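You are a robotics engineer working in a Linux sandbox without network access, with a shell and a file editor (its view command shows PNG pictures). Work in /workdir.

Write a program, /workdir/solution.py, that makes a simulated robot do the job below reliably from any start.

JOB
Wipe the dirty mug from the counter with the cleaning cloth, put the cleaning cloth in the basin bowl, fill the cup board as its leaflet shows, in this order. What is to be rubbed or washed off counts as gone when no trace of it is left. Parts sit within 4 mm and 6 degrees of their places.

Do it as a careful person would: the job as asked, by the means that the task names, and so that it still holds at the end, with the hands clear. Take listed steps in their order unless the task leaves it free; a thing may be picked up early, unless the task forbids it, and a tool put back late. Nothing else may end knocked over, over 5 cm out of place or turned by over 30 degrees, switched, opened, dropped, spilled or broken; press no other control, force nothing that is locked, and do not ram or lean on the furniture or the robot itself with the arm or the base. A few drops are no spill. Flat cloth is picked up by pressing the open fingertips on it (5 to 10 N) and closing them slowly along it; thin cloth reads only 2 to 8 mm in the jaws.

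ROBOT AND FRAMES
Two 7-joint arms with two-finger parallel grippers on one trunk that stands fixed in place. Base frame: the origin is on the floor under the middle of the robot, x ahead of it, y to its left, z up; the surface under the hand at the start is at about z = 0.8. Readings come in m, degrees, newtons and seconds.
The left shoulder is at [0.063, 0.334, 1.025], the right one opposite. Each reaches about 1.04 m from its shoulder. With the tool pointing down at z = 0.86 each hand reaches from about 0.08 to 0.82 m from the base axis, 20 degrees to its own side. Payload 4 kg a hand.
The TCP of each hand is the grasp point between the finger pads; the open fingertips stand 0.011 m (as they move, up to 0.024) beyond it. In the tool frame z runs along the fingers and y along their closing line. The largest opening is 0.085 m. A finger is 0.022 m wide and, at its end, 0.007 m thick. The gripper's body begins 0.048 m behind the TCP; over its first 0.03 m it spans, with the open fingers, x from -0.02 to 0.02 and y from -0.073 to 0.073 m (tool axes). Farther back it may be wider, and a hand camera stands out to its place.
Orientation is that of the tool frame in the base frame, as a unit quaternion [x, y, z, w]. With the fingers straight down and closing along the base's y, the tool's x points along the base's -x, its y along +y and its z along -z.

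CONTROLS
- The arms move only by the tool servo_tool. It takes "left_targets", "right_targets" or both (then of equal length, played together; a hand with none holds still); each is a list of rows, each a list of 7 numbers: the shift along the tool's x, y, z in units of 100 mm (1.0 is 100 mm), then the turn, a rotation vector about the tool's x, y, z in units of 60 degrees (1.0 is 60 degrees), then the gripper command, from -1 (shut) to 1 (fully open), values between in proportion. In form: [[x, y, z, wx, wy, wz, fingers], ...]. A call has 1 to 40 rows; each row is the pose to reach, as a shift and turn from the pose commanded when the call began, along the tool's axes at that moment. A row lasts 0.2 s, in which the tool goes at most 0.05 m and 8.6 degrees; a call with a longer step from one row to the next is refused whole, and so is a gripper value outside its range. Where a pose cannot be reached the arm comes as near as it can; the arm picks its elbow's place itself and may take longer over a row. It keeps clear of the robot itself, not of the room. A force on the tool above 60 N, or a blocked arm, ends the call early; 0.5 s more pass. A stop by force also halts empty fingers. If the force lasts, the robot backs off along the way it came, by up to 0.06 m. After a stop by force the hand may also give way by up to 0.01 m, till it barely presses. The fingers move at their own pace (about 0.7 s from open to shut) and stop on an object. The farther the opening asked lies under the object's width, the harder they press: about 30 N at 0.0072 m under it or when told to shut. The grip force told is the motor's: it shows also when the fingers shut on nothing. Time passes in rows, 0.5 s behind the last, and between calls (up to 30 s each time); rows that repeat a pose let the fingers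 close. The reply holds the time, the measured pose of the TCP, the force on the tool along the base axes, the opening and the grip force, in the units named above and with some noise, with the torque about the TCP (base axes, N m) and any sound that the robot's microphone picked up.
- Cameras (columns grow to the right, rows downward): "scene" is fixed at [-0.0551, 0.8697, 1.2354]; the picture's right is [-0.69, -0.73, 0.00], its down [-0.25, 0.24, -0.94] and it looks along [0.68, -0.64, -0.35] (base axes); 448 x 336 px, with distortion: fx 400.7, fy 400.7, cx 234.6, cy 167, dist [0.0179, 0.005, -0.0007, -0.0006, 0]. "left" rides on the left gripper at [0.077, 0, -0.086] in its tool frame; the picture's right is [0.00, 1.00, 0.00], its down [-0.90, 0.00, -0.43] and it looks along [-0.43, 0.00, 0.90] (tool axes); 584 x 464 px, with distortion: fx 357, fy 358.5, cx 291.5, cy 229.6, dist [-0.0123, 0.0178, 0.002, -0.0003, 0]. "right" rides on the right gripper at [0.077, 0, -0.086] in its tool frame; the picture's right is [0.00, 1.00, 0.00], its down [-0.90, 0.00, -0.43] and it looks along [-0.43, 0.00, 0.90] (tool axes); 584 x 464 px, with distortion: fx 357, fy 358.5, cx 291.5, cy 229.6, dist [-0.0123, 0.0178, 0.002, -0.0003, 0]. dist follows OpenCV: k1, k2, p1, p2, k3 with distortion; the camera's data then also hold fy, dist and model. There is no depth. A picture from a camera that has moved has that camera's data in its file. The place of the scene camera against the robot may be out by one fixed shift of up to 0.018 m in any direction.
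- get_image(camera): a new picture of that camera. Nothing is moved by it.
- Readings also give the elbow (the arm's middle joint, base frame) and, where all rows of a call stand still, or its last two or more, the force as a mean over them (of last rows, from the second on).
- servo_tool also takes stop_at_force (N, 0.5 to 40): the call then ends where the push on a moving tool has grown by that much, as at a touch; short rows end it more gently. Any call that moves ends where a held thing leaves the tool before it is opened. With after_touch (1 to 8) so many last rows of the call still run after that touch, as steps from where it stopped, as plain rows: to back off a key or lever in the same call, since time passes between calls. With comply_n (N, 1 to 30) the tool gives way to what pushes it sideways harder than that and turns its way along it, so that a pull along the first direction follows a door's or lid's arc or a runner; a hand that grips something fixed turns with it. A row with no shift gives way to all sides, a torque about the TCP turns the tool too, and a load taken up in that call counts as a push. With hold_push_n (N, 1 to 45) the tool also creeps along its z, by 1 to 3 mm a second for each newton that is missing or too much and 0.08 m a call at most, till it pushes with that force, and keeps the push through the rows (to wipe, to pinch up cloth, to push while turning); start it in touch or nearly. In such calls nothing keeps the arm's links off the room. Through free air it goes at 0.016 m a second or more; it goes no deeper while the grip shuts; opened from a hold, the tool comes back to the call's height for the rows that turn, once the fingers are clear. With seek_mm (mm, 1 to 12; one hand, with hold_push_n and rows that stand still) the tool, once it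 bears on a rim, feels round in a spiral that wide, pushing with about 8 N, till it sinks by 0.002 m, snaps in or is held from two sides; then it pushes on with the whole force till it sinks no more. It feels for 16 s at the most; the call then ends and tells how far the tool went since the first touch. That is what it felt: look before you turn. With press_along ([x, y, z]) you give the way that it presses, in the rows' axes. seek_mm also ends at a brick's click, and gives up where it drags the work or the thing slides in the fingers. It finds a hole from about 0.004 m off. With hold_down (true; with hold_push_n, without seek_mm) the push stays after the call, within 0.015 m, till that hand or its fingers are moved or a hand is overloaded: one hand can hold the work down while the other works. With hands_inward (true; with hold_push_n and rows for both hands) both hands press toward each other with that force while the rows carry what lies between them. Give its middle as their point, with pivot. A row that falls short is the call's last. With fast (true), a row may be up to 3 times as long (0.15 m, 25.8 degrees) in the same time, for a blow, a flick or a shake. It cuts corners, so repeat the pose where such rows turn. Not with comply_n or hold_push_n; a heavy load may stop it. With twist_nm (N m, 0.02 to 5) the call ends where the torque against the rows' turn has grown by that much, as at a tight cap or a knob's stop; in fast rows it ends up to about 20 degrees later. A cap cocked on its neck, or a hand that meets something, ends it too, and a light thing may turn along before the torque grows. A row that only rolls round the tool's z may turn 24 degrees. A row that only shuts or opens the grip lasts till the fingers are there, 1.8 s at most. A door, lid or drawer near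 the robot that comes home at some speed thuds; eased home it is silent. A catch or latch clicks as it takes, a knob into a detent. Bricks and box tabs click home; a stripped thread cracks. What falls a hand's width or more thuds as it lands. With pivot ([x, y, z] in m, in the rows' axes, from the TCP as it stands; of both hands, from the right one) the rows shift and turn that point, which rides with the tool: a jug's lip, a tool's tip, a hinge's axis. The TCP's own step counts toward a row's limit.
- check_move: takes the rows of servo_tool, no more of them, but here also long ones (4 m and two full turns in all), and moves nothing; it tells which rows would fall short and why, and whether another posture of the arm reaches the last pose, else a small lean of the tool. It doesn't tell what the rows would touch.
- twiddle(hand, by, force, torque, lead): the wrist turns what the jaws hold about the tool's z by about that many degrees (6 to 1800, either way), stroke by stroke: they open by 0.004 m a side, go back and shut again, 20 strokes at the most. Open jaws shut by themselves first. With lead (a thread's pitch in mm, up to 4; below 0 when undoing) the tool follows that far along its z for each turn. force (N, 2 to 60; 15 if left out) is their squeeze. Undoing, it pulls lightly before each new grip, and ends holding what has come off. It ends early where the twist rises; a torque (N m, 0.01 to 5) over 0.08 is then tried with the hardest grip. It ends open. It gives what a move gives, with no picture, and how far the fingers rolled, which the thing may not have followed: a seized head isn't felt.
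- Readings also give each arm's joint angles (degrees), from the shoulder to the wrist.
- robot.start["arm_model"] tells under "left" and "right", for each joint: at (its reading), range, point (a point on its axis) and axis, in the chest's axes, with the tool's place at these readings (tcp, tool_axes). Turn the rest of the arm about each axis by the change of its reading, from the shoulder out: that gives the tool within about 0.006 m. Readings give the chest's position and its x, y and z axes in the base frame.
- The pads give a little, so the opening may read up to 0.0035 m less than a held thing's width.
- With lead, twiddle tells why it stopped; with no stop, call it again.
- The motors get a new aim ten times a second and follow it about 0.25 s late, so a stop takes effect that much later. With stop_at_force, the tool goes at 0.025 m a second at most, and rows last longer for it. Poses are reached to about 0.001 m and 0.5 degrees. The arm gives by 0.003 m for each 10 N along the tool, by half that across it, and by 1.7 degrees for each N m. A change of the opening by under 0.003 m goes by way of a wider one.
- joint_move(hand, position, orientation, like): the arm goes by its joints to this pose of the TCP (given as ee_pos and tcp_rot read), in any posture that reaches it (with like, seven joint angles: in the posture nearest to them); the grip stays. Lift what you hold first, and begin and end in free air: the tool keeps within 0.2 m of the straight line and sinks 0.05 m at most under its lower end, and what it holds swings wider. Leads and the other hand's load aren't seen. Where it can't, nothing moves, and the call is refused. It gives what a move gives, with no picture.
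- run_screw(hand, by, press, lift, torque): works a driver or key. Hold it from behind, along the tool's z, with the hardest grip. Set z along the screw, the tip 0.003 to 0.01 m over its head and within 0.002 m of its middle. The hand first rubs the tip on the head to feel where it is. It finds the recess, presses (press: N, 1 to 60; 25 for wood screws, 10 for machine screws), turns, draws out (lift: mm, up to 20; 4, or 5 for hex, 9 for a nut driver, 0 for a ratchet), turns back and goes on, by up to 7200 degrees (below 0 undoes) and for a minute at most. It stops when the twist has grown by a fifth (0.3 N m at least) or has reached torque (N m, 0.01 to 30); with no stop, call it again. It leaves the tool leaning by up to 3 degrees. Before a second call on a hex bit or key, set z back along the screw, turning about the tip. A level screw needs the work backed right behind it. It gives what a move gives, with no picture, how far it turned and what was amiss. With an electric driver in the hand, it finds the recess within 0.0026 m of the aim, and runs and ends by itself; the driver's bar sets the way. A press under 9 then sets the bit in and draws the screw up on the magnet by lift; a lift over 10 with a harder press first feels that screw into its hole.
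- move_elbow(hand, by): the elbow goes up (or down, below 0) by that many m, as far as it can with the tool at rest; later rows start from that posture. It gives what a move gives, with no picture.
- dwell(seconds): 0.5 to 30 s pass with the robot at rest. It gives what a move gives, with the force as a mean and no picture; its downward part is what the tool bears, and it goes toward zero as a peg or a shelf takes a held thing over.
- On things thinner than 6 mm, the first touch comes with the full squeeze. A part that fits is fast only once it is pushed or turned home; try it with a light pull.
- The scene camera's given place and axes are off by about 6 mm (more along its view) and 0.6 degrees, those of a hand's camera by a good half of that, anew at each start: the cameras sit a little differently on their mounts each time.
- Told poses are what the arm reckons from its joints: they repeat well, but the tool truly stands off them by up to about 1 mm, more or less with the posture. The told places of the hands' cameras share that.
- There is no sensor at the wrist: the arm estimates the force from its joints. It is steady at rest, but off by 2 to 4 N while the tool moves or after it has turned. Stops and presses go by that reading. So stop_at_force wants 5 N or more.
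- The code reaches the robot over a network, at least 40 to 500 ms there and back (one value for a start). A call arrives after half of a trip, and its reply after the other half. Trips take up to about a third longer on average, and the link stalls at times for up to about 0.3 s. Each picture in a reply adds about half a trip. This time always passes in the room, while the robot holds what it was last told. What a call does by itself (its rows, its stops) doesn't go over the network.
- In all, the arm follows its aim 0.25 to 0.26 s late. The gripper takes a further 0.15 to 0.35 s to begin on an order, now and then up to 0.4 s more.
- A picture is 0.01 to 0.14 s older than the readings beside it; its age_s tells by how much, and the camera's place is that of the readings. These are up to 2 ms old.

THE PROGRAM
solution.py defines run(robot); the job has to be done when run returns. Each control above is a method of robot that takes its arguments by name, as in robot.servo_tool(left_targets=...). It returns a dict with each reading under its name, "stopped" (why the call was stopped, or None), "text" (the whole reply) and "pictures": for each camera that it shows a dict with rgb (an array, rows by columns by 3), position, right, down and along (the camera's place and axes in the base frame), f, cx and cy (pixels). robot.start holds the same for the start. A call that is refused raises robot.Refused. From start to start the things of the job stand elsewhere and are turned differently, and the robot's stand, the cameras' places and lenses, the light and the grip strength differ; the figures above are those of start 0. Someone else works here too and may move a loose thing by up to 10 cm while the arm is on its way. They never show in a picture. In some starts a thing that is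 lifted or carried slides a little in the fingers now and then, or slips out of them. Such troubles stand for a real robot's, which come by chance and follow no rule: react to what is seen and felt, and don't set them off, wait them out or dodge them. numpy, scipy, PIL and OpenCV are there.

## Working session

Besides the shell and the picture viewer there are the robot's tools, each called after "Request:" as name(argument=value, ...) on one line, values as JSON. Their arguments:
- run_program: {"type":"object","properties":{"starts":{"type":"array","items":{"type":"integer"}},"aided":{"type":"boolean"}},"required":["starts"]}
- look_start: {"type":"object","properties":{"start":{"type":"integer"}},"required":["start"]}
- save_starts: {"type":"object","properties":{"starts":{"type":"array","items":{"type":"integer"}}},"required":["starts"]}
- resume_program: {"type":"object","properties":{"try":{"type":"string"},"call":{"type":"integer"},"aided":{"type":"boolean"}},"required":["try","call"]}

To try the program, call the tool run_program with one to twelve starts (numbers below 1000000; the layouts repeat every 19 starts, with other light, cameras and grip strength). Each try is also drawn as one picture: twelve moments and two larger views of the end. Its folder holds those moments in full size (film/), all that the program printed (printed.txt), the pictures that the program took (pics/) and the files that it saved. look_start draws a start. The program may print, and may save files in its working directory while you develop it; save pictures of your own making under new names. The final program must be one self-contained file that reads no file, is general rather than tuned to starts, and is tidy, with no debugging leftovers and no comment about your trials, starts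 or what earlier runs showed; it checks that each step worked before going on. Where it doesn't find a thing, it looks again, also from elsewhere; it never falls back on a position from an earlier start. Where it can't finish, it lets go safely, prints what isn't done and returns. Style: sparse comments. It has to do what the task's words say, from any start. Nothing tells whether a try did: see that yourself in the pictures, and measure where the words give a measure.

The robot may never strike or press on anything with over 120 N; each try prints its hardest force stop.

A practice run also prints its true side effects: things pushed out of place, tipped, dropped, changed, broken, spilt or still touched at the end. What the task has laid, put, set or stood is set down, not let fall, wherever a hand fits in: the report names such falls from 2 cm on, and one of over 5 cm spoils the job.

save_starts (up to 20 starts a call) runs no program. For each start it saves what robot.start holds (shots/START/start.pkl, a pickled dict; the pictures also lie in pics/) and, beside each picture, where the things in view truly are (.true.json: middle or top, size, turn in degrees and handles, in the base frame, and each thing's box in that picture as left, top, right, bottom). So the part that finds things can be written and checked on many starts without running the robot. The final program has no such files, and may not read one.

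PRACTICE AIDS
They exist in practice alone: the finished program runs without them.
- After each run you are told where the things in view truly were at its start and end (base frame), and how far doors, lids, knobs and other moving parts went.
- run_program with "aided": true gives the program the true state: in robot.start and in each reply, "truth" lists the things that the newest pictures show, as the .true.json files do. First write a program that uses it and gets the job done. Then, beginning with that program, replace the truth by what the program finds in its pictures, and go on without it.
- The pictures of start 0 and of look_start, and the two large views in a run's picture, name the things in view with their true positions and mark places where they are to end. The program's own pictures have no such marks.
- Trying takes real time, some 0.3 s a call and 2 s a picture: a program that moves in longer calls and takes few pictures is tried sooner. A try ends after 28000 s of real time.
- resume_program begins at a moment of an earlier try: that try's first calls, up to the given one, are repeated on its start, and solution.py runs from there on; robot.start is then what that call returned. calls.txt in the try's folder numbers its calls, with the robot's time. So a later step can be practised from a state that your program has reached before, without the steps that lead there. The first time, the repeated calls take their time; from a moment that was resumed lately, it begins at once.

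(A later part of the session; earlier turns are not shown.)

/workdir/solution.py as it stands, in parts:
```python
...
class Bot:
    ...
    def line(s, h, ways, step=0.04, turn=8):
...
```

View /tmp/m0.png

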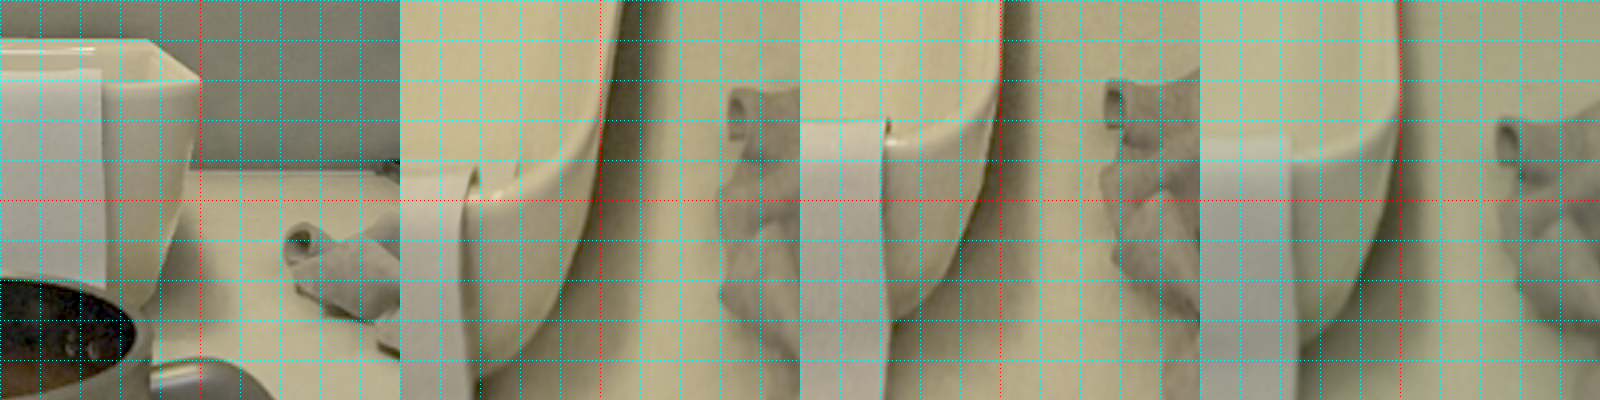

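```bash
cd /workdir
cat > dev/p1_motion.py <<'E'
"""Wipe the dirty mug, lay the cloth in the basin and fill the cup board.

A pose is [x, y, z, yaw, tilt, cant]: the TCP, the bearing of the hand's camera side, the lean of
the fingers toward that side and their lean along the closing line.
"""
from dataclasses import dataclass, replace

import cv2
import numpy as np
from scipy import ndimage
from scipy.optimize import least_squares
from scipy.spatial.transform import Rotation

COUNTER = 0.8
UP = np.array([0.0, 0.0, 1.0])
OPEN = 0.085
FINGERTIP = 0.024
WRIST, UPPER_ARM, FOREARM = 0.31, 0.421, 0.314
LENS, LENS_TILT = np.array([0.077, 0.0, -0.086]), 25.5


class Failed(Exception):
    pass


def wrap(angle):
    return (angle + 180.0) % 360.0 - 180.0


def heading(angle):
    angle = np.radians(angle)
    return np.stack([np.cos(angle), np.sin(angle), np.zeros_like(angle)], -1)


def bearing(vector):
    return np.degrees(np.arctan2(vector[..., 1], vector[..., 0]))


def length(vector):
    return np.linalg.norm(vector, axis=-1)


def apart(a, b):
    return length(np.asarray(a)[..., :2] - np.asarray(b)[..., :2])


def pose_at(point, yaw, tilt=0.0, cant=0.0):
    return np.array([*point, yaw, tilt, cant], float)


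def shifted(pose, shift):
    out = np.array(pose, float)
    out[..., :3] += shift
    return out


def at_height(pose, z):
    out = np.array(pose, float)
    out[..., 2] = z
    return out


def axes(pose):
    angles = pose[..., [3, 5, 4]] * [1, 1, -1]
    return Rotation.from_euler("ZXY", angles, degrees=True).as_matrix() * [1, -1, -1]


def lens_at(point, yaw, tilt):
    pose = pose_at(point, yaw, tilt)
    return shifted(pose, -axes(pose) @ LENS)


def between(a, b, step, turn=8.2):
    count = int(np.ceil(max(length((b - a)[:3]) / step, length((b - a)[3:]) / turn, 1)))
    return np.linspace(a, b, count + 1)[1:]


class Hand:
    def __init__(self, robot, name):
        self.robot, self.name, self.reply = robot, name, robot.start
        self.side = 1 if name == "left" else -1
        shoulder = robot.start["arm_model"][name]["point"][1]
        self.shoulder = robot.start["chest position"] + shoulder @ np.array(robot.start["chest axes"])
        self.aim = self.measured()
        self.opening = OPEN
        self.mount = np.zeros(6)

    def read(self, key):
        return np.array(self.reply[f"{self.name}_{key}"], float)

    @property
    def gap(self):
        return float(self.read("finger_gap"))

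    def measured(self):
        turned = Rotation.from_quat(self.read("tcp_rot")).as_matrix() * [1, -1, -1]
        yaw, cant, tilt = Rotation.from_matrix(turned).as_euler("ZXY", degrees=True)
        return self.unwound(pose_at(self.read("ee_pos"), yaw, -tilt, cant))

    def outward(self, point):
        return bearing(np.asarray(point)[..., :2] - self.shoulder[:2])

    def unwound(self, pose):
        """The same pose with its yaw within half a turn of the arm's own bearing."""
        out, ahead = np.array(pose, float), self.outward(pose)
        out[..., 3] = ahead + wrap(out[..., 3] - ahead)
        return out

    def strain(self, pose):
        """0 for an easy pose, up to a few near the arm's limits, infinite beyond them."""
        fingers = axes(pose)[..., 2]
        wrist = pose[..., :3] - WRIST * fingers - self.shoulder
        span, ahead = length(wrist), bearing(wrist)
        bend = np.arccos(np.clip((span ** 2 + FOREARM ** 2 - UPPER_ARM ** 2) / (2 * span * FOREARM), -1, 1))
        slope = (np.arcsin(wrist[..., 2] / span) - bend)[..., None]
        forearm = heading(ahead) * np.cos(slope) + UP * np.sin(slope)
        flex = np.degrees(np.arccos(np.clip((forearm * fingers).sum(-1), -1, 1)))
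        twist = np.abs(wrap(pose[..., 3] - ahead))
        parts = np.maximum([(span - 0.66) / 0.062, (0.33 - span) / 0.065, (flex - 100) / 14, (twist - 90) / 65], 0)
        return np.where(parts.max(0) > 1, np.inf, (parts ** 2).sum(0))

    def path(self, ways, step=0.045, turn=8.2):
        """Poses with their openings; a way is a pose to go to or, as a number, an opening from there on."""
        pose, opening, path = self.aim, self.opening, []
        for way, following in zip(ways, [*ways[1:], 0.0]):
            if np.ndim(way):
                path += [(p, opening) for p in between(pose, self.unwound(way), step, turn)]
                pose = path[-1][0]
            else:
                opening = way
                if not np.ndim(following):
                    path.append((pose, opening))
        return path

    def move(self, *ways, step=0.045, turn=8.2, **options):
        """Follows the ways and tells whether the hand got to their end."""
        path = self.path(ways, step, turn)
        while path:
            count = 1
            while count < min(40, len(path)) and length((path[count][0] - self.aim)[3:]) < 170:
                count += 1
            part, path = path[:count], path[count:]
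            frame = axes(self.aim)
            rows = [[*(pose - self.aim)[:3] @ frame * 10,
                     *Rotation.from_matrix(frame.T @ axes(pose)).as_rotvec(degrees=True) / 60,
                     2 * opening / OPEN - 1] for pose, opening in part]
            self.reply = self.robot.servo_tool(**{f"{self.name}_targets": np.array(rows).tolist()}, **options)
            goal, self.opening = part[-1]
            if not self.settle(goal, "hold_push_n" in options):
                return False
        return True

    def settle(self, goal, crept=False):
        here = self.measured()
        here[3] = goal[3] + wrap(here[3] - goal[3]) if abs(wrap(here[3] - goal[3])) < 30 else here[3]
        there = length((here - goal)[:3]) < 0.012 and length((here - goal)[3:]) < 6
        self.aim = goal if there and not crept and not self.reply["stopped"] else here
        return (there or crept) and not self.reply["stopped"]

    def grip(self, opening):
        self.move(opening)
        return self.gap

    def unfold(self, pose):
        """Goes to a pose in free air with the elbow up and the wrist in the middle of its range."""
        ahead = self.outward(pose)
        posture = [-self.side * ahead, 0, 0, 100, 0, 55, self.side * wrap(ahead - pose[3])]
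        try:
            self.reply = self.robot.joint_move(
                hand=self.name, position=pose[:3].tolist(), like=[float(angle) for angle in posture],
                orientation=Rotation.from_matrix(axes(pose)).as_quat().tolist())
            return self.settle(self.unwound(pose))
        except self.robot.Refused:
            wound = self.outward(self.aim) - self.side * self.read("joint angles")[6]
            self.aim[3] = wound + wrap(self.aim[3] - wound)
            return self.move(pose)
E
cat > dev/p2_plan.py <<'E'


@dataclass(frozen=True)
class Kind:
    name: str
    radius: float
    foot: float
    height: float
    wall: float
    taper: float
    bite: float
    handle: float = 0.0


COASTER = Kind("coaster", 0.046, 0.046, 0.017, 0.0015, 0.0, 0.008)
CREAM_MUG = Kind("cream mug", 0.046, 0.040, 0.088, 0.0035, 2.0, 0.028, 0.084)
GREY_MUG = Kind("grey mug", 0.045, 0.036, 0.087, 0.0035, 3.0, 0.028, 0.083)
CLEAR_GLASS = Kind("clear glass", 0.037, 0.027, 0.085, 0.002, 5.0, 0.028)
SMOKED_GLASS = Kind("smoked glass", 0.039, 0.032, 0.087, 0.002, 4.5, 0.028)
MUGS, GLASSES = (CREAM_MUG, GREY_MUG), (SMOKED_GLASS, CLEAR_GLASS)

BOARD_HALF, BOARD_TOP = np.array([0.13, 0.14]), COUNTER + 0.02
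RECESSES = np.array([[-0.0675, 0.079], [0.0675, 0.079], [-0.0675, -0.056], [0.0675, -0.056]])
RECESS_RADIUS, RECESS_DEPTH, CORK = 0.048, 0.003, 0.004
BASIN_MIDDLE, BASIN_HALF, BASIN_TOP = np.array([0.035, 0.0]), np.array([0.225, 0.25]), COUNTER + 0.125
PINCH_OPENING = 0.03

# Balls in the tool frame, as x, y, z and radius.
HAND_BALLS = np.array(
    [[0, side * y, z, r] for side in (1, -1) for y, z, r in
     ((0.017, 0.012, 0.013), (0.022, -0.008, 0.014), (0.032, -0.03, 0.018), (0.047, -0.06, 0.022))]
    + [[0, 0, -z, 0.047] for z in (0.1, 0.15, 0.2, 0.25, 0.31)]
    + [[0.08, y, -0.1, 0.028] for y in (-0.015, 0.015)])


@dataclass(eq=False)
class Thing:
    kind: Kind
    at: np.ndarray
    yaw: float = 0.0

    @property
    def top(self):
        return self.at + UP * self.kind.height

    def discs(self):
        """Its outline from above, as distance along the handle and radius."""
        reach = self.kind.handle
        return [(0.0, self.kind.radius)] + [(reach - back, 0.008) for back in (0.008, 0.022) if reach]


@dataclass
class Board:
    at: np.ndarray
    yaw: float
    kinds: tuple = ()

    def point(self, spot):
        spot = np.asarray(spot, float)
        return self.at + spot[..., :1] * heading(self.yaw) + spot[..., 1:] * heading(self.yaw + 90)

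    def recess(self, index):
        return self.point(RECESSES[index]) - UP * RECESS_DEPTH


class Room:
    """What stands where, and how far a hand or a carried thing keeps off it."""

    def __init__(self):
        self.things, self.bowl, self.board = [], None, None

    def gap(self, points, across, below, skip):
        def off(aside, top):
            return np.maximum(aside - across, points[..., 2] - below - top)

        outside = np.abs(points[..., :2] - self.bowl[:2] - BASIN_MIDDLE) - BASIN_HALF + 0.05
        gaps = [off(length(np.maximum(outside, 0)) - 0.05, BASIN_TOP)]
        leaflet = self.bowl[0] - 0.03 + 0.5 * (points[..., 2] - COUNTER)
        gaps.append(off(np.maximum(leaflet - points[..., 0], self.bowl[1] + BASIN_HALF[1] - points[..., 1]), 1.1))
        for thing in self.things:
            if thing is not skip:
                gaps += [off(apart(points, thing.at + out * heading(thing.yaw)) - radius, thing.top[2])
                         for out, radius in thing.discs()]
        return np.min(gaps, axis=0)

    def hand_gap(self, poses, skip=None):
        points = poses[..., None, :3] + HAND_BALLS[:, :3] @ np.swapaxes(axes(poses), -1, -2)
        return self.gap(points, HAND_BALLS[:, 3], HAND_BALLS[:, 3], skip).min(-1)

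    def thing_gap(self, thing, feet, yaws):
        return np.min([self.gap(feet + out * heading(yaws), radius, 0.0, thing)
                       for out, radius in thing.discs()], axis=0)


def pinch_pose(kind, foot, yaw, side, tilt):
    """The pose that pinches the rim, with the thing's middle to the left (side 1) or right of the hand."""
    yaw = np.asarray(yaw, float)
    pose = np.zeros(yaw.shape + (6,))
    pose[..., 3], pose[..., 4], pose[..., 5] = yaw, tilt, side * kind.taper
    depth = kind.bite / 2
    radius = kind.radius - kind.wall / 2 - depth * np.tan(np.radians(kind.taper))
    corner = 0.011 * abs(np.sin(np.radians(tilt)))
    contact = foot + UP * (kind.height - depth + corner) - side * radius * heading(yaw + 90)
    pose[..., :3] = contact - axes(pose)[..., 2] * (FINGERTIP - depth)
    return pose


@dataclass
class Plan:
    cost: float
    side: int
    take: np.ndarray
    put: np.ndarray


def pinch_costs(room, hand, thing, foot, yaws, side, tilt):
    poses = pinch_pose(thing.kind, foot, yaws, side, tilt)
    gap = room.hand_gap(poses, thing)
    cost = hand.strain(poses) + hand.strain(shifted(poses, UP * 0.05))
    return poses, cost + np.where(gap < 0.002, np.inf, 3 * np.maximum(1 - gap / 0.025, 0) ** 2)


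def plan_carry(room, hand, thing, foot, yaw, start=None):
    """The easiest rim pinch that takes a thing to a place, or None."""
    start, kind, best = start or thing, thing.kind, None
    yaws = start.yaw + np.arange(0.0, 360.0, 7.5)
    for side in (1, -1):
        for tilt in (0, 8, 14, 20, 27):
            takes, take_cost = pinch_costs(room, hand, thing, start.at, yaws, side, tilt)
            puts, put_cost = pinch_costs(room, hand, thing, foot, yaws + yaw - start.yaw, side, tilt)
            takes, puts = hand.unwound(takes), hand.unwound(puts)
            take_cost += np.abs(takes[:, 3] - hand.outward(start.at)) / 400
            cost = take_cost[:, None] + put_cost + np.abs(takes[:, 3:4] - puts[:, 3]) / 300 + tilt / 15
            if kind.handle:
                off_handle = np.abs(wrap(yaws - side * 90 - start.yaw)) > 40
                cost[~np.diag(off_handle)] = np.inf
            i, j = np.unravel_index(cost.argmin(), cost.shape)
            if cost[i, j] < (best.cost if best else np.inf):
                best = Plan(cost[i, j], side, takes[i], puts[j])
    return best


def plan_route(room, hand, thing, start, end):
    """Poses that carry a held thing from over `start` to over `end`, as low and as straight as can be."""
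    arm, twist = thing.at - start[:3], thing.yaw - start[3]
    middle = (start + end) / 2
    detours = np.mgrid[-0.3:0.16:0.05, -0.25:0.26:0.05, 0:1].reshape(3, -1).T
    vias = [middle] + sorted((shifted(middle, d) for d in detours), key=lambda v: apart(v, start) + apart(v, end))
    for height, margin in ((0.05, 0.012), (0.05, 0.005), (0.11, 0.012), (0.135, 0.005)):
        for via in vias:
            ways = [at_height(pose, COUNTER + height - arm[2]) for pose in (start, via, end)]
            poses = np.vstack([between(ways[0], ways[1], 0.015), between(ways[1], ways[2], 0.015)])
            feet = poses[:, :3] + UP * arm[2] + length(arm[:2]) * heading(bearing(arm) + poses[:, 3] - start[3])
            gap = np.minimum(room.thing_gap(thing, feet, poses[:, 3] + twist), room.hand_gap(poses, thing))
            needed = np.minimum(margin, 0.25 * np.minimum(apart(poses, start), apart(poses, end)) - 0.002)
            if (gap > needed).all() and np.isfinite(hand.strain(poses)).all():
                return ways
    return None
E
cat > dev/logger.py <<'E'


_run = run
def run(robot):
    import pickle, time
    log = [('start', {}, robot.start)]
    class Spy:
        start, Refused = robot.start, robot.Refused
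        def __getattr__(self, name):
            def call(**kw):
                r = getattr(robot, name)(**kw)
                log.append((name, kw, r))
                if name == 'get_image':
                    print(f"#{len(log)-1} pic {kw['camera']}"); return r
                for h in ('left', 'right'):
                    if h+'_targets' in kw or kw.get('hand') == h:
                        extra = [x[:150] for x in r['text'].split('\n') if not x.startswith(('t:', 'left_', 'right_', 'chest', 'left joints', 'right joints'))]
                        print(f"#{len(log)-1} t{r['t']:.1f}", h[0], r[h+'_ee_pos'], 'F', r[h+'_wrist_force'], 'gap', r[h+'_finger_gap'], r[h+'_grip_force'], 'q', [round(x) for x in r[h+'_joint angles']], extra or '')
                return r
            return call
    t0 = time.time()
    globals()['LOG'] = log
    try:
        _run(Spy())
    finally:
        pickle.dump(log, open('log.pkl', 'wb'))
        print('wall', round(time.time()-t0), ' '*2500+'.')
E
cat > dev/aided.py <<'E'


def run(robot):
    np.set_printoptions(precision=4, suppress=True, linewidth=200)
    room = Room(); L, R = Hand(robot, 'left'), Hand(robot, 'right')
    def conv(t):
        k = {'steel coaster': COASTER, 'clear glass': CLEAR_GLASS, 'smoked glass': SMOKED_GLASS}.get(t['name'])
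        if t['name'] == 'mug': k = GREY_MUG if t['size'][1] < 0.091 else CREAM_MUG
        if k is None: return None
        c = np.array(t['centre'])-UP*k.height/2
        if k.handle: c -= 0.019*heading(t['yaw'])
        th = Thing(k, c, t['yaw']); th.tilt = t['tilt']
        return th
    def board(tr):
        for t in tr:
            if t['name'] == 'cup board': room.board = Board(np.array([*t['centre'][:2], BOARD_TOP]), t['yaw'])
            if t['name'] == 'basin bowl': room.bowl = np.array(t['top'])
    def shot(hand, tag, thing=None):
        r = robot.get_image(camera=hand.name); r['tag'] = tag; r['aim'] = hand.aim
        board(r['truth'])
        seen = [c for c in map(conv, r['truth']) if c]
        if thing is not None:
            same = [c for c in seen if c.kind == thing.kind]
            if not same: print('NOT SEEN', thing.kind.name); return thing
            c = min(same, key=lambda c: apart(c.at, hand.aim))
            print('   ', tag, c.kind.name, c.at, c.yaw, 'tilt', c.tilt)
            return c
        return seen
    def travel(hand, goal, *more):
        z = max(min(hand.aim[2], goal[2]), 0.9)
        while z < 1.1:
            a, b = at_height(hand.aim, max(z, hand.aim[2])), hand.unwound(at_height(goal, max(z, goal[2])))
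            if room.hand_gap(between(a, b, 0.02)).min() > 0.012: break
            z += 0.02
        ways = ([a] if a[2] > hand.aim[2] else [])+[*more, b, goal]
        if not hand.move(*ways): print('NOT THERE', goal, hand.aim)
    def look(hand, thing, tag):
        best = None
        for up in (0.17, 0.2, 0.24):
            for tilt in (10, 18, 25, 33, 42):
                for dy in (0, -30, 30, -60, 60):
                    p = lens_at(thing.top+UP*up, hand.outward(thing.at)+dy, tilt)
                    c = hand.strain(p)+abs(tilt-20)/30+abs(dy)/200+up*20+(9 if room.hand_gap(p) < 0.025 else 0)
                    if thing.kind.handle and 100 < abs(wrap(thing.yaw-p[3])) < 150: c += 2
                    if best is None or c < best[0]: best = c, p
        travel(hand, best[1], OPEN)
        c = shot(hand, tag, thing); thing.at, thing.yaw = c.at, c.yaw
    def carry(hand, thing, foot, yaw):
        look(hand, thing, 'before')
        if not thing.kind.handle: yaw = thing.yaw
        plan = plan_carry(room, hand, thing, foot, yaw)
        print('PLAN', hand.name, thing.kind.name, plan)
        if plan is None: return False
        route = plan_route(room, hand, thing, plan.take, plan.put)
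        if route is None: print('NO ROUTE'); return False
        travel(hand, shifted(plan.take, UP*(thing.kind.bite+0.015)), PINCH_OPENING)
        if thing.kind is COASTER and not hasattr(carry, 'felt'):
            carry.felt = 1
            hand.move(shifted(plan.take, -UP*0.01), step=0.001, stop_at_force=5); print('FELT', hand.aim-plan.take)
        hand.move(plan.take, step=0.006, stop_at_force=8)
        hand.grip(0.0)
        shot(hand, 'pinched', thing)
        if not hand.move(route[0], step=0.015) or not hand.move(*route[1:], step=0.035): print('CARRY STOPPED')
        shot(hand, 'held', thing)
        hand.move(shifted(plan.put, UP*0.008), step=0.01)
        hand.move(shifted(plan.put, -UP*0.006), step=0.001, stop_at_force=5); print('DOWN', hand.aim-plan.put)
        hand.grip(0.024)
        hand.move(shifted(plan.put, UP*0.045), step=0.02)
        thing.at, thing.yaw = foot, yaw
        look(hand, thing, 'after')
        print('RESULT', thing.kind.name, ((thing.at-foot)*1000).round(1), wrap(thing.yaw-yaw))
        return True
    def park(hand): travel(hand, pose_at([0.38, hand.side*0.52, 1.08], hand.side*20, 10))
    board(robot.start['truth'])
    seen = [c for c in map(conv, robot.start['truth']) if c]
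    R.unfold(lens_at([0.46, -0.46, 1.24], 0, 12)); seen += shot(R, 'survey')
    for p, t in (([0.46, -0.26, 1.24], 12), ([0.68, -0.25, 1.24], 30)):
        R.move(lens_at(p, 0, t), lens_at(p, 0, t)); seen += shot(R, 'survey')
    park(R)
    L.unfold(lens_at([0.46, 0.02, 1.24], 0, 12)); seen += shot(L, 'survey')
    for p, t in (([0.46, 0.36, 1.24], 12), ([0.62, 0.36, 1.2], 25)):
        L.move(lens_at(p, 0, t), lens_at(p, 0, t)); seen += shot(L, 'survey')
    for c in seen[::-1]:
        if not any(t.kind == c.kind and (c.kind is not COASTER or apart(t.at, c.at) < 0.08) for t in room.things): room.things.append(c)
    cup = {t.kind: t for t in room.things}
    def see_board():
        b = room.board
        travel(L, lens_at([min(b.at[0]-0.02, 0.70), b.at[1], BOARD_TOP+0.3], 0, 22), OPEN); shot(L, 'board')
        print('BOARD', room.board)
    see_board()
    b = room.board
    need = room.bowl[1]+0.259-b.point(RECESSES[1]+[0.083, 0])[1]
    if need > 0:
        shift = np.array([-0.004, need, 0]); print('SHIFT', shift)
        if int(b.at[0]*1000) % 2:
            p = pose_at(b.point([0, -0.056])+UP*0.021, b.yaw+90)
            travel(L, shifted(p, UP*0.01), 0.056)
            L.move(shifted(p, -UP*0.01), step=0.001, stop_at_force=5); print('FELT', L.aim-p)
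            L.move(shifted(L.aim, UP*0.002)); L.grip(0.03)
            L.move(shifted(L.aim, shift), step=0.004); L.grip(0.056)
        else:
            p = pose_at(b.point([0, -0.01])+UP*0.012, b.yaw+90, 10)
            travel(L, shifted(p, UP*0.01), OPEN)
            L.move(shifted(p, -UP*0.015), step=0.001, stop_at_force=18); print('FELT', L.aim-p)
            L.move(shifted(L.aim, shift), step=0.004, hold_push_n=20)
        L.move(shifted(L.aim, UP*0.04))
        see_board()
    b = room.board
    order = sorted(range(4), key=lambda i: -b.recess(i)[0])
    for c, i in zip(sorted([t for t in room.things if t.kind is COASTER], key=lambda t: -t.at[1]), order):
        carry(L, c, b.recess(i), 0)
    spot = cup[CREAM_MUG].at.copy()
    for k, i in ((CREAM_MUG, 0), (GREY_MUG, 1), (SMOKED_GLASS, 3), (CLEAR_GLASS, 2)):
        t = cup[k]; goal = room.board.recess(i)+UP*CORK
        plan = plan_carry(room, L, t, goal, room.board.yaw)
        if plan is None or plan.cost > 5:
            opts = []
            for y in (np.arange(0, 360, 30.) if k.handle else [t.yaw]):
                p2 = plan_carry(room, L, t, goal, room.board.yaw, Thing(k, spot, y))
                for h in (L, R):
                    p1 = p2 and plan_carry(room, h, t, spot, y)
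                    if p1: opts.append((p1.cost+p2.cost, y, h.name))
            _, y, h = min(opts)
            if h == 'right': park(L)
            carry(L if h == 'left' else R, t, spot, y)
            if h == 'right': park(R)
        carry(L, t, goal, room.board.yaw)
    see_board()
    park(L)
E
cat dev/p1_motion.py dev/p2_plan.py dev/aided.py dev/logger.py > solution.py
cat > dev/fake.py <<'E'
"""kinematic stand-in for dry runs of the aided program"""
import sys, json, glob, pickle, runpy, os, numpy as np
from scipy.spatial.transform import Rotation as Rot
class Fake:
    class Refused(Exception): pass
    def __init__(s, n):
        s.start = pickle.load(open(f'/workdir/shots/{n}/start.pkl','rb')); s.start['pictures'] = {}
        T = {}
        for f in glob.glob(f'/workdir/shots/{n}/pics/*.true.json'):
            for t in json.load(open(f))['things']: T[t['name'], tuple(t.get('centre', ()))] = t
        s.T = s.start['truth'] = list(T.values()); s.s = dict(s.start); s.s['text'] = ''; s.held = {}
    def get_image(s, camera): return dict(s.s, truth=s.T)
    def joint_move(s, hand, position, orientation, like):
        s.s[hand+'_ee_pos'] = position; s.s[hand+'_tcp_rot'] = orientation; s.s['t'] += 6; return dict(s.s)
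    def servo_tool(s, **kw):
        for h in ('left','right'):
            rows = kw.get(h+'_targets')
            if not rows: continue
            a = np.array([[0]*7]+rows); assert len(rows) <= 40 and np.abs(a[:,6]).max() <= 1
            r = Rot.from_rotvec(a[:,3:6]*60, degrees=True); k = 3 if kw.get('fast') else 1
            assert np.linalg.norm(np.diff(a[:,:3],axis=0),axis=1).max() <= 0.5*k and np.degrees((r[:-1].inv()*r[1:]).magnitude()).max() <= 8.6*k
            p0 = np.array(s.s[h+'_ee_pos']); R0 = Rot.from_quat(s.s[h+'_tcp_rot']); p = p0+R0.apply(a[-1,:3]/10); R = R0*r[-1]
            s.s[h+'_ee_pos'] = p.round(4).tolist(); s.s[h+'_tcp_rot'] = R.as_quat().tolist(); g = (a[-1,6]+1)*0.0425
            s.s[h+'_finger_gap'] = round(max(g, 0.002),4); s.s['t'] += 0.2*len(rows)+0.8
            t = s.held.get(h)
            if t:
                d = R*R0.inv(); t['centre'] = (p+d.apply(np.array(t['centre'])-p0)).tolist(); t['yaw'] += d.as_euler('ZXY',degrees=True)[0]
            if g > 0.01: s.held[h] = None
            elif not t: s.held[h] = min([t for t in s.T if t['name'] in ('mug','steel coaster','clear glass','smoked glass')], key=lambda t: np.linalg.norm((t['centre']-p)[:2]))
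        return dict(s.s)
os.makedirs('/tmp/fake', exist_ok=True); os.chdir('/tmp/fake')
for n in sys.argv[1:]:
    print('=====', n); f = Fake(int(n)); runpy.run_path('/workdir/solution.py')['run'](f); print('TIME', round(f.s['t']))
E
time python3 dev/fake.py $(seq 0 18) > /tmp/fake.txt 2>&1; grep -E "=====|NO |NOT|None|Error|TIME" /tmp/fake.txt | tr '\n' ' '; sed -n '/===== 1$/,/===== 2/p' /tmp/fake.txt | grep -E "PLAN" | sed 's/np.float64//; s/array//g; s/  */ /g'
```

```text
===== 0 TIME 239 ===== 1 TIME 292 ===== 2 TIME 275 ===== 3 TIME 244 ===== 4 TIME 296 ===== 5 TIME 272 ===== 6 TIME 321 ===== 7 TIME 242 ===== 8 TIME 275 ===== 9 TIME 322 ===== 10 TIME 274 ===== 11 TIME 249 ===== 12 TIME 250 ===== 13 NO ROUTE TIME 221 ===== 14 TIME 250 ===== 15 TIME 250 ===== 16 TIME 272 ===== 17 TIME 297 ===== 18 TIME 247 PLAN left coaster Plan(cost=(1.4302444999784174), side=-1, take=([ 0.4703, 0.5516, 0.8391, 24. , 20. , -0. ]), put=([ 0.8149, 0.3487, 0.8526, 24. , 20. , -0. ]))
PLAN left coaster Plan(cost=(1.4551197207826834), side=-1, take=([ 0.4646, 0.4404, 0.8391, 16.5 , 20. , -0. ]), put=([ 0.8054, 0.4834, 0.8526, 24. , 20. , -0. ]))
PLAN left coaster Plan(cost=(0.03532116816524785), side=-1, take=([ 0.4708, 0.3312, 0.8365, 1.5 , 0. , -0. ]), put=([ 0.7037, 0.346 , 0.85 , 1.5 , 0. , -0. ]))
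PLAN left coaster Plan(cost=(0.02771479800316728), side=1, take=([ 0.4448, 0.1308, 0.8365, -21. , 0. , 0. ]), put=([ 0.6738, 0.3957, 0.85 , -28.5 , 0. , 0. ]))
PLAN left cream mug Plan(cost=(1.8475538603811277), side=-1, take=([ 0.4511, 0.0355, 0.8872, 18. , 20. , -2. ]), put=([ 0.8026, 0.4795, 0.9082, 34. , 20. , -2. ]))
PLAN left grey mug Plan(cost=(2.3876841897132626), side=-1, take=([ 0.4443, -0.1347, 0.8866, 14.5 , 20. , -3. ]), put=([ 0.8085, 0.3401, 0.9071, 41.5 , 20. , -3. ]))
PLAN right smoked glass Plan(cost=(0.00023689415031872017), side=-1, take=([ 0.618 , -0.2813, 0.8835, 1.5 , 0. , -4.5 ]), put=([ 0.467 , 0.0323, 0.883 , 1.5 , 0. , -4.5 ]))
PLAN left smoked glass Plan(cost=(0.008770323573663995), side=1, take=([ 0.442 , -0.0327, 0.877 , -43.5 , 0. , 4.5 ]), put=([ 0.6789, 0.2734, 0.904 , -43.5 , 0. , 4.5 ]))
PLAN right clear glass Plan(cost=(0.008537729492148476), side=1, take=([ 0.5598, -0.4704, 0.8815, -15. , 0. , 5. ]), put=([ 0.4587, -0.0398, 0.881 , -15. , 0. , 5. ]))
PLAN left clear glass Plan(cost=(0.006229676426336054), side=1, take=([ 0.4462, -0.0337, 0.875 , -37.5 , 0. , 5. ]), put=([ 0.6737, 0.4071, 0.902 , -37.5 , 0. , 5. ]))
real	0m29.814s
user	0m29.514s
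sys	0m0.178s
```

```bash
cd /workdir && ls && ls dev runs
```

```text
dev
pics
runs
shots
solution.py
start0
dev:
aided.py
base.py
fake.py
kin.py
logger.py
mont.py
p1_motion.py
p2_plan.py
vis0.py

runs:
002_start1
003_start0
004_start16
005_start16
006_start1
006_start14
006_start3
006_start4
007_start16
008_start111
008_start130
008_start149
008_start16
008_start35
008_start54
008_start73
008_start92
```

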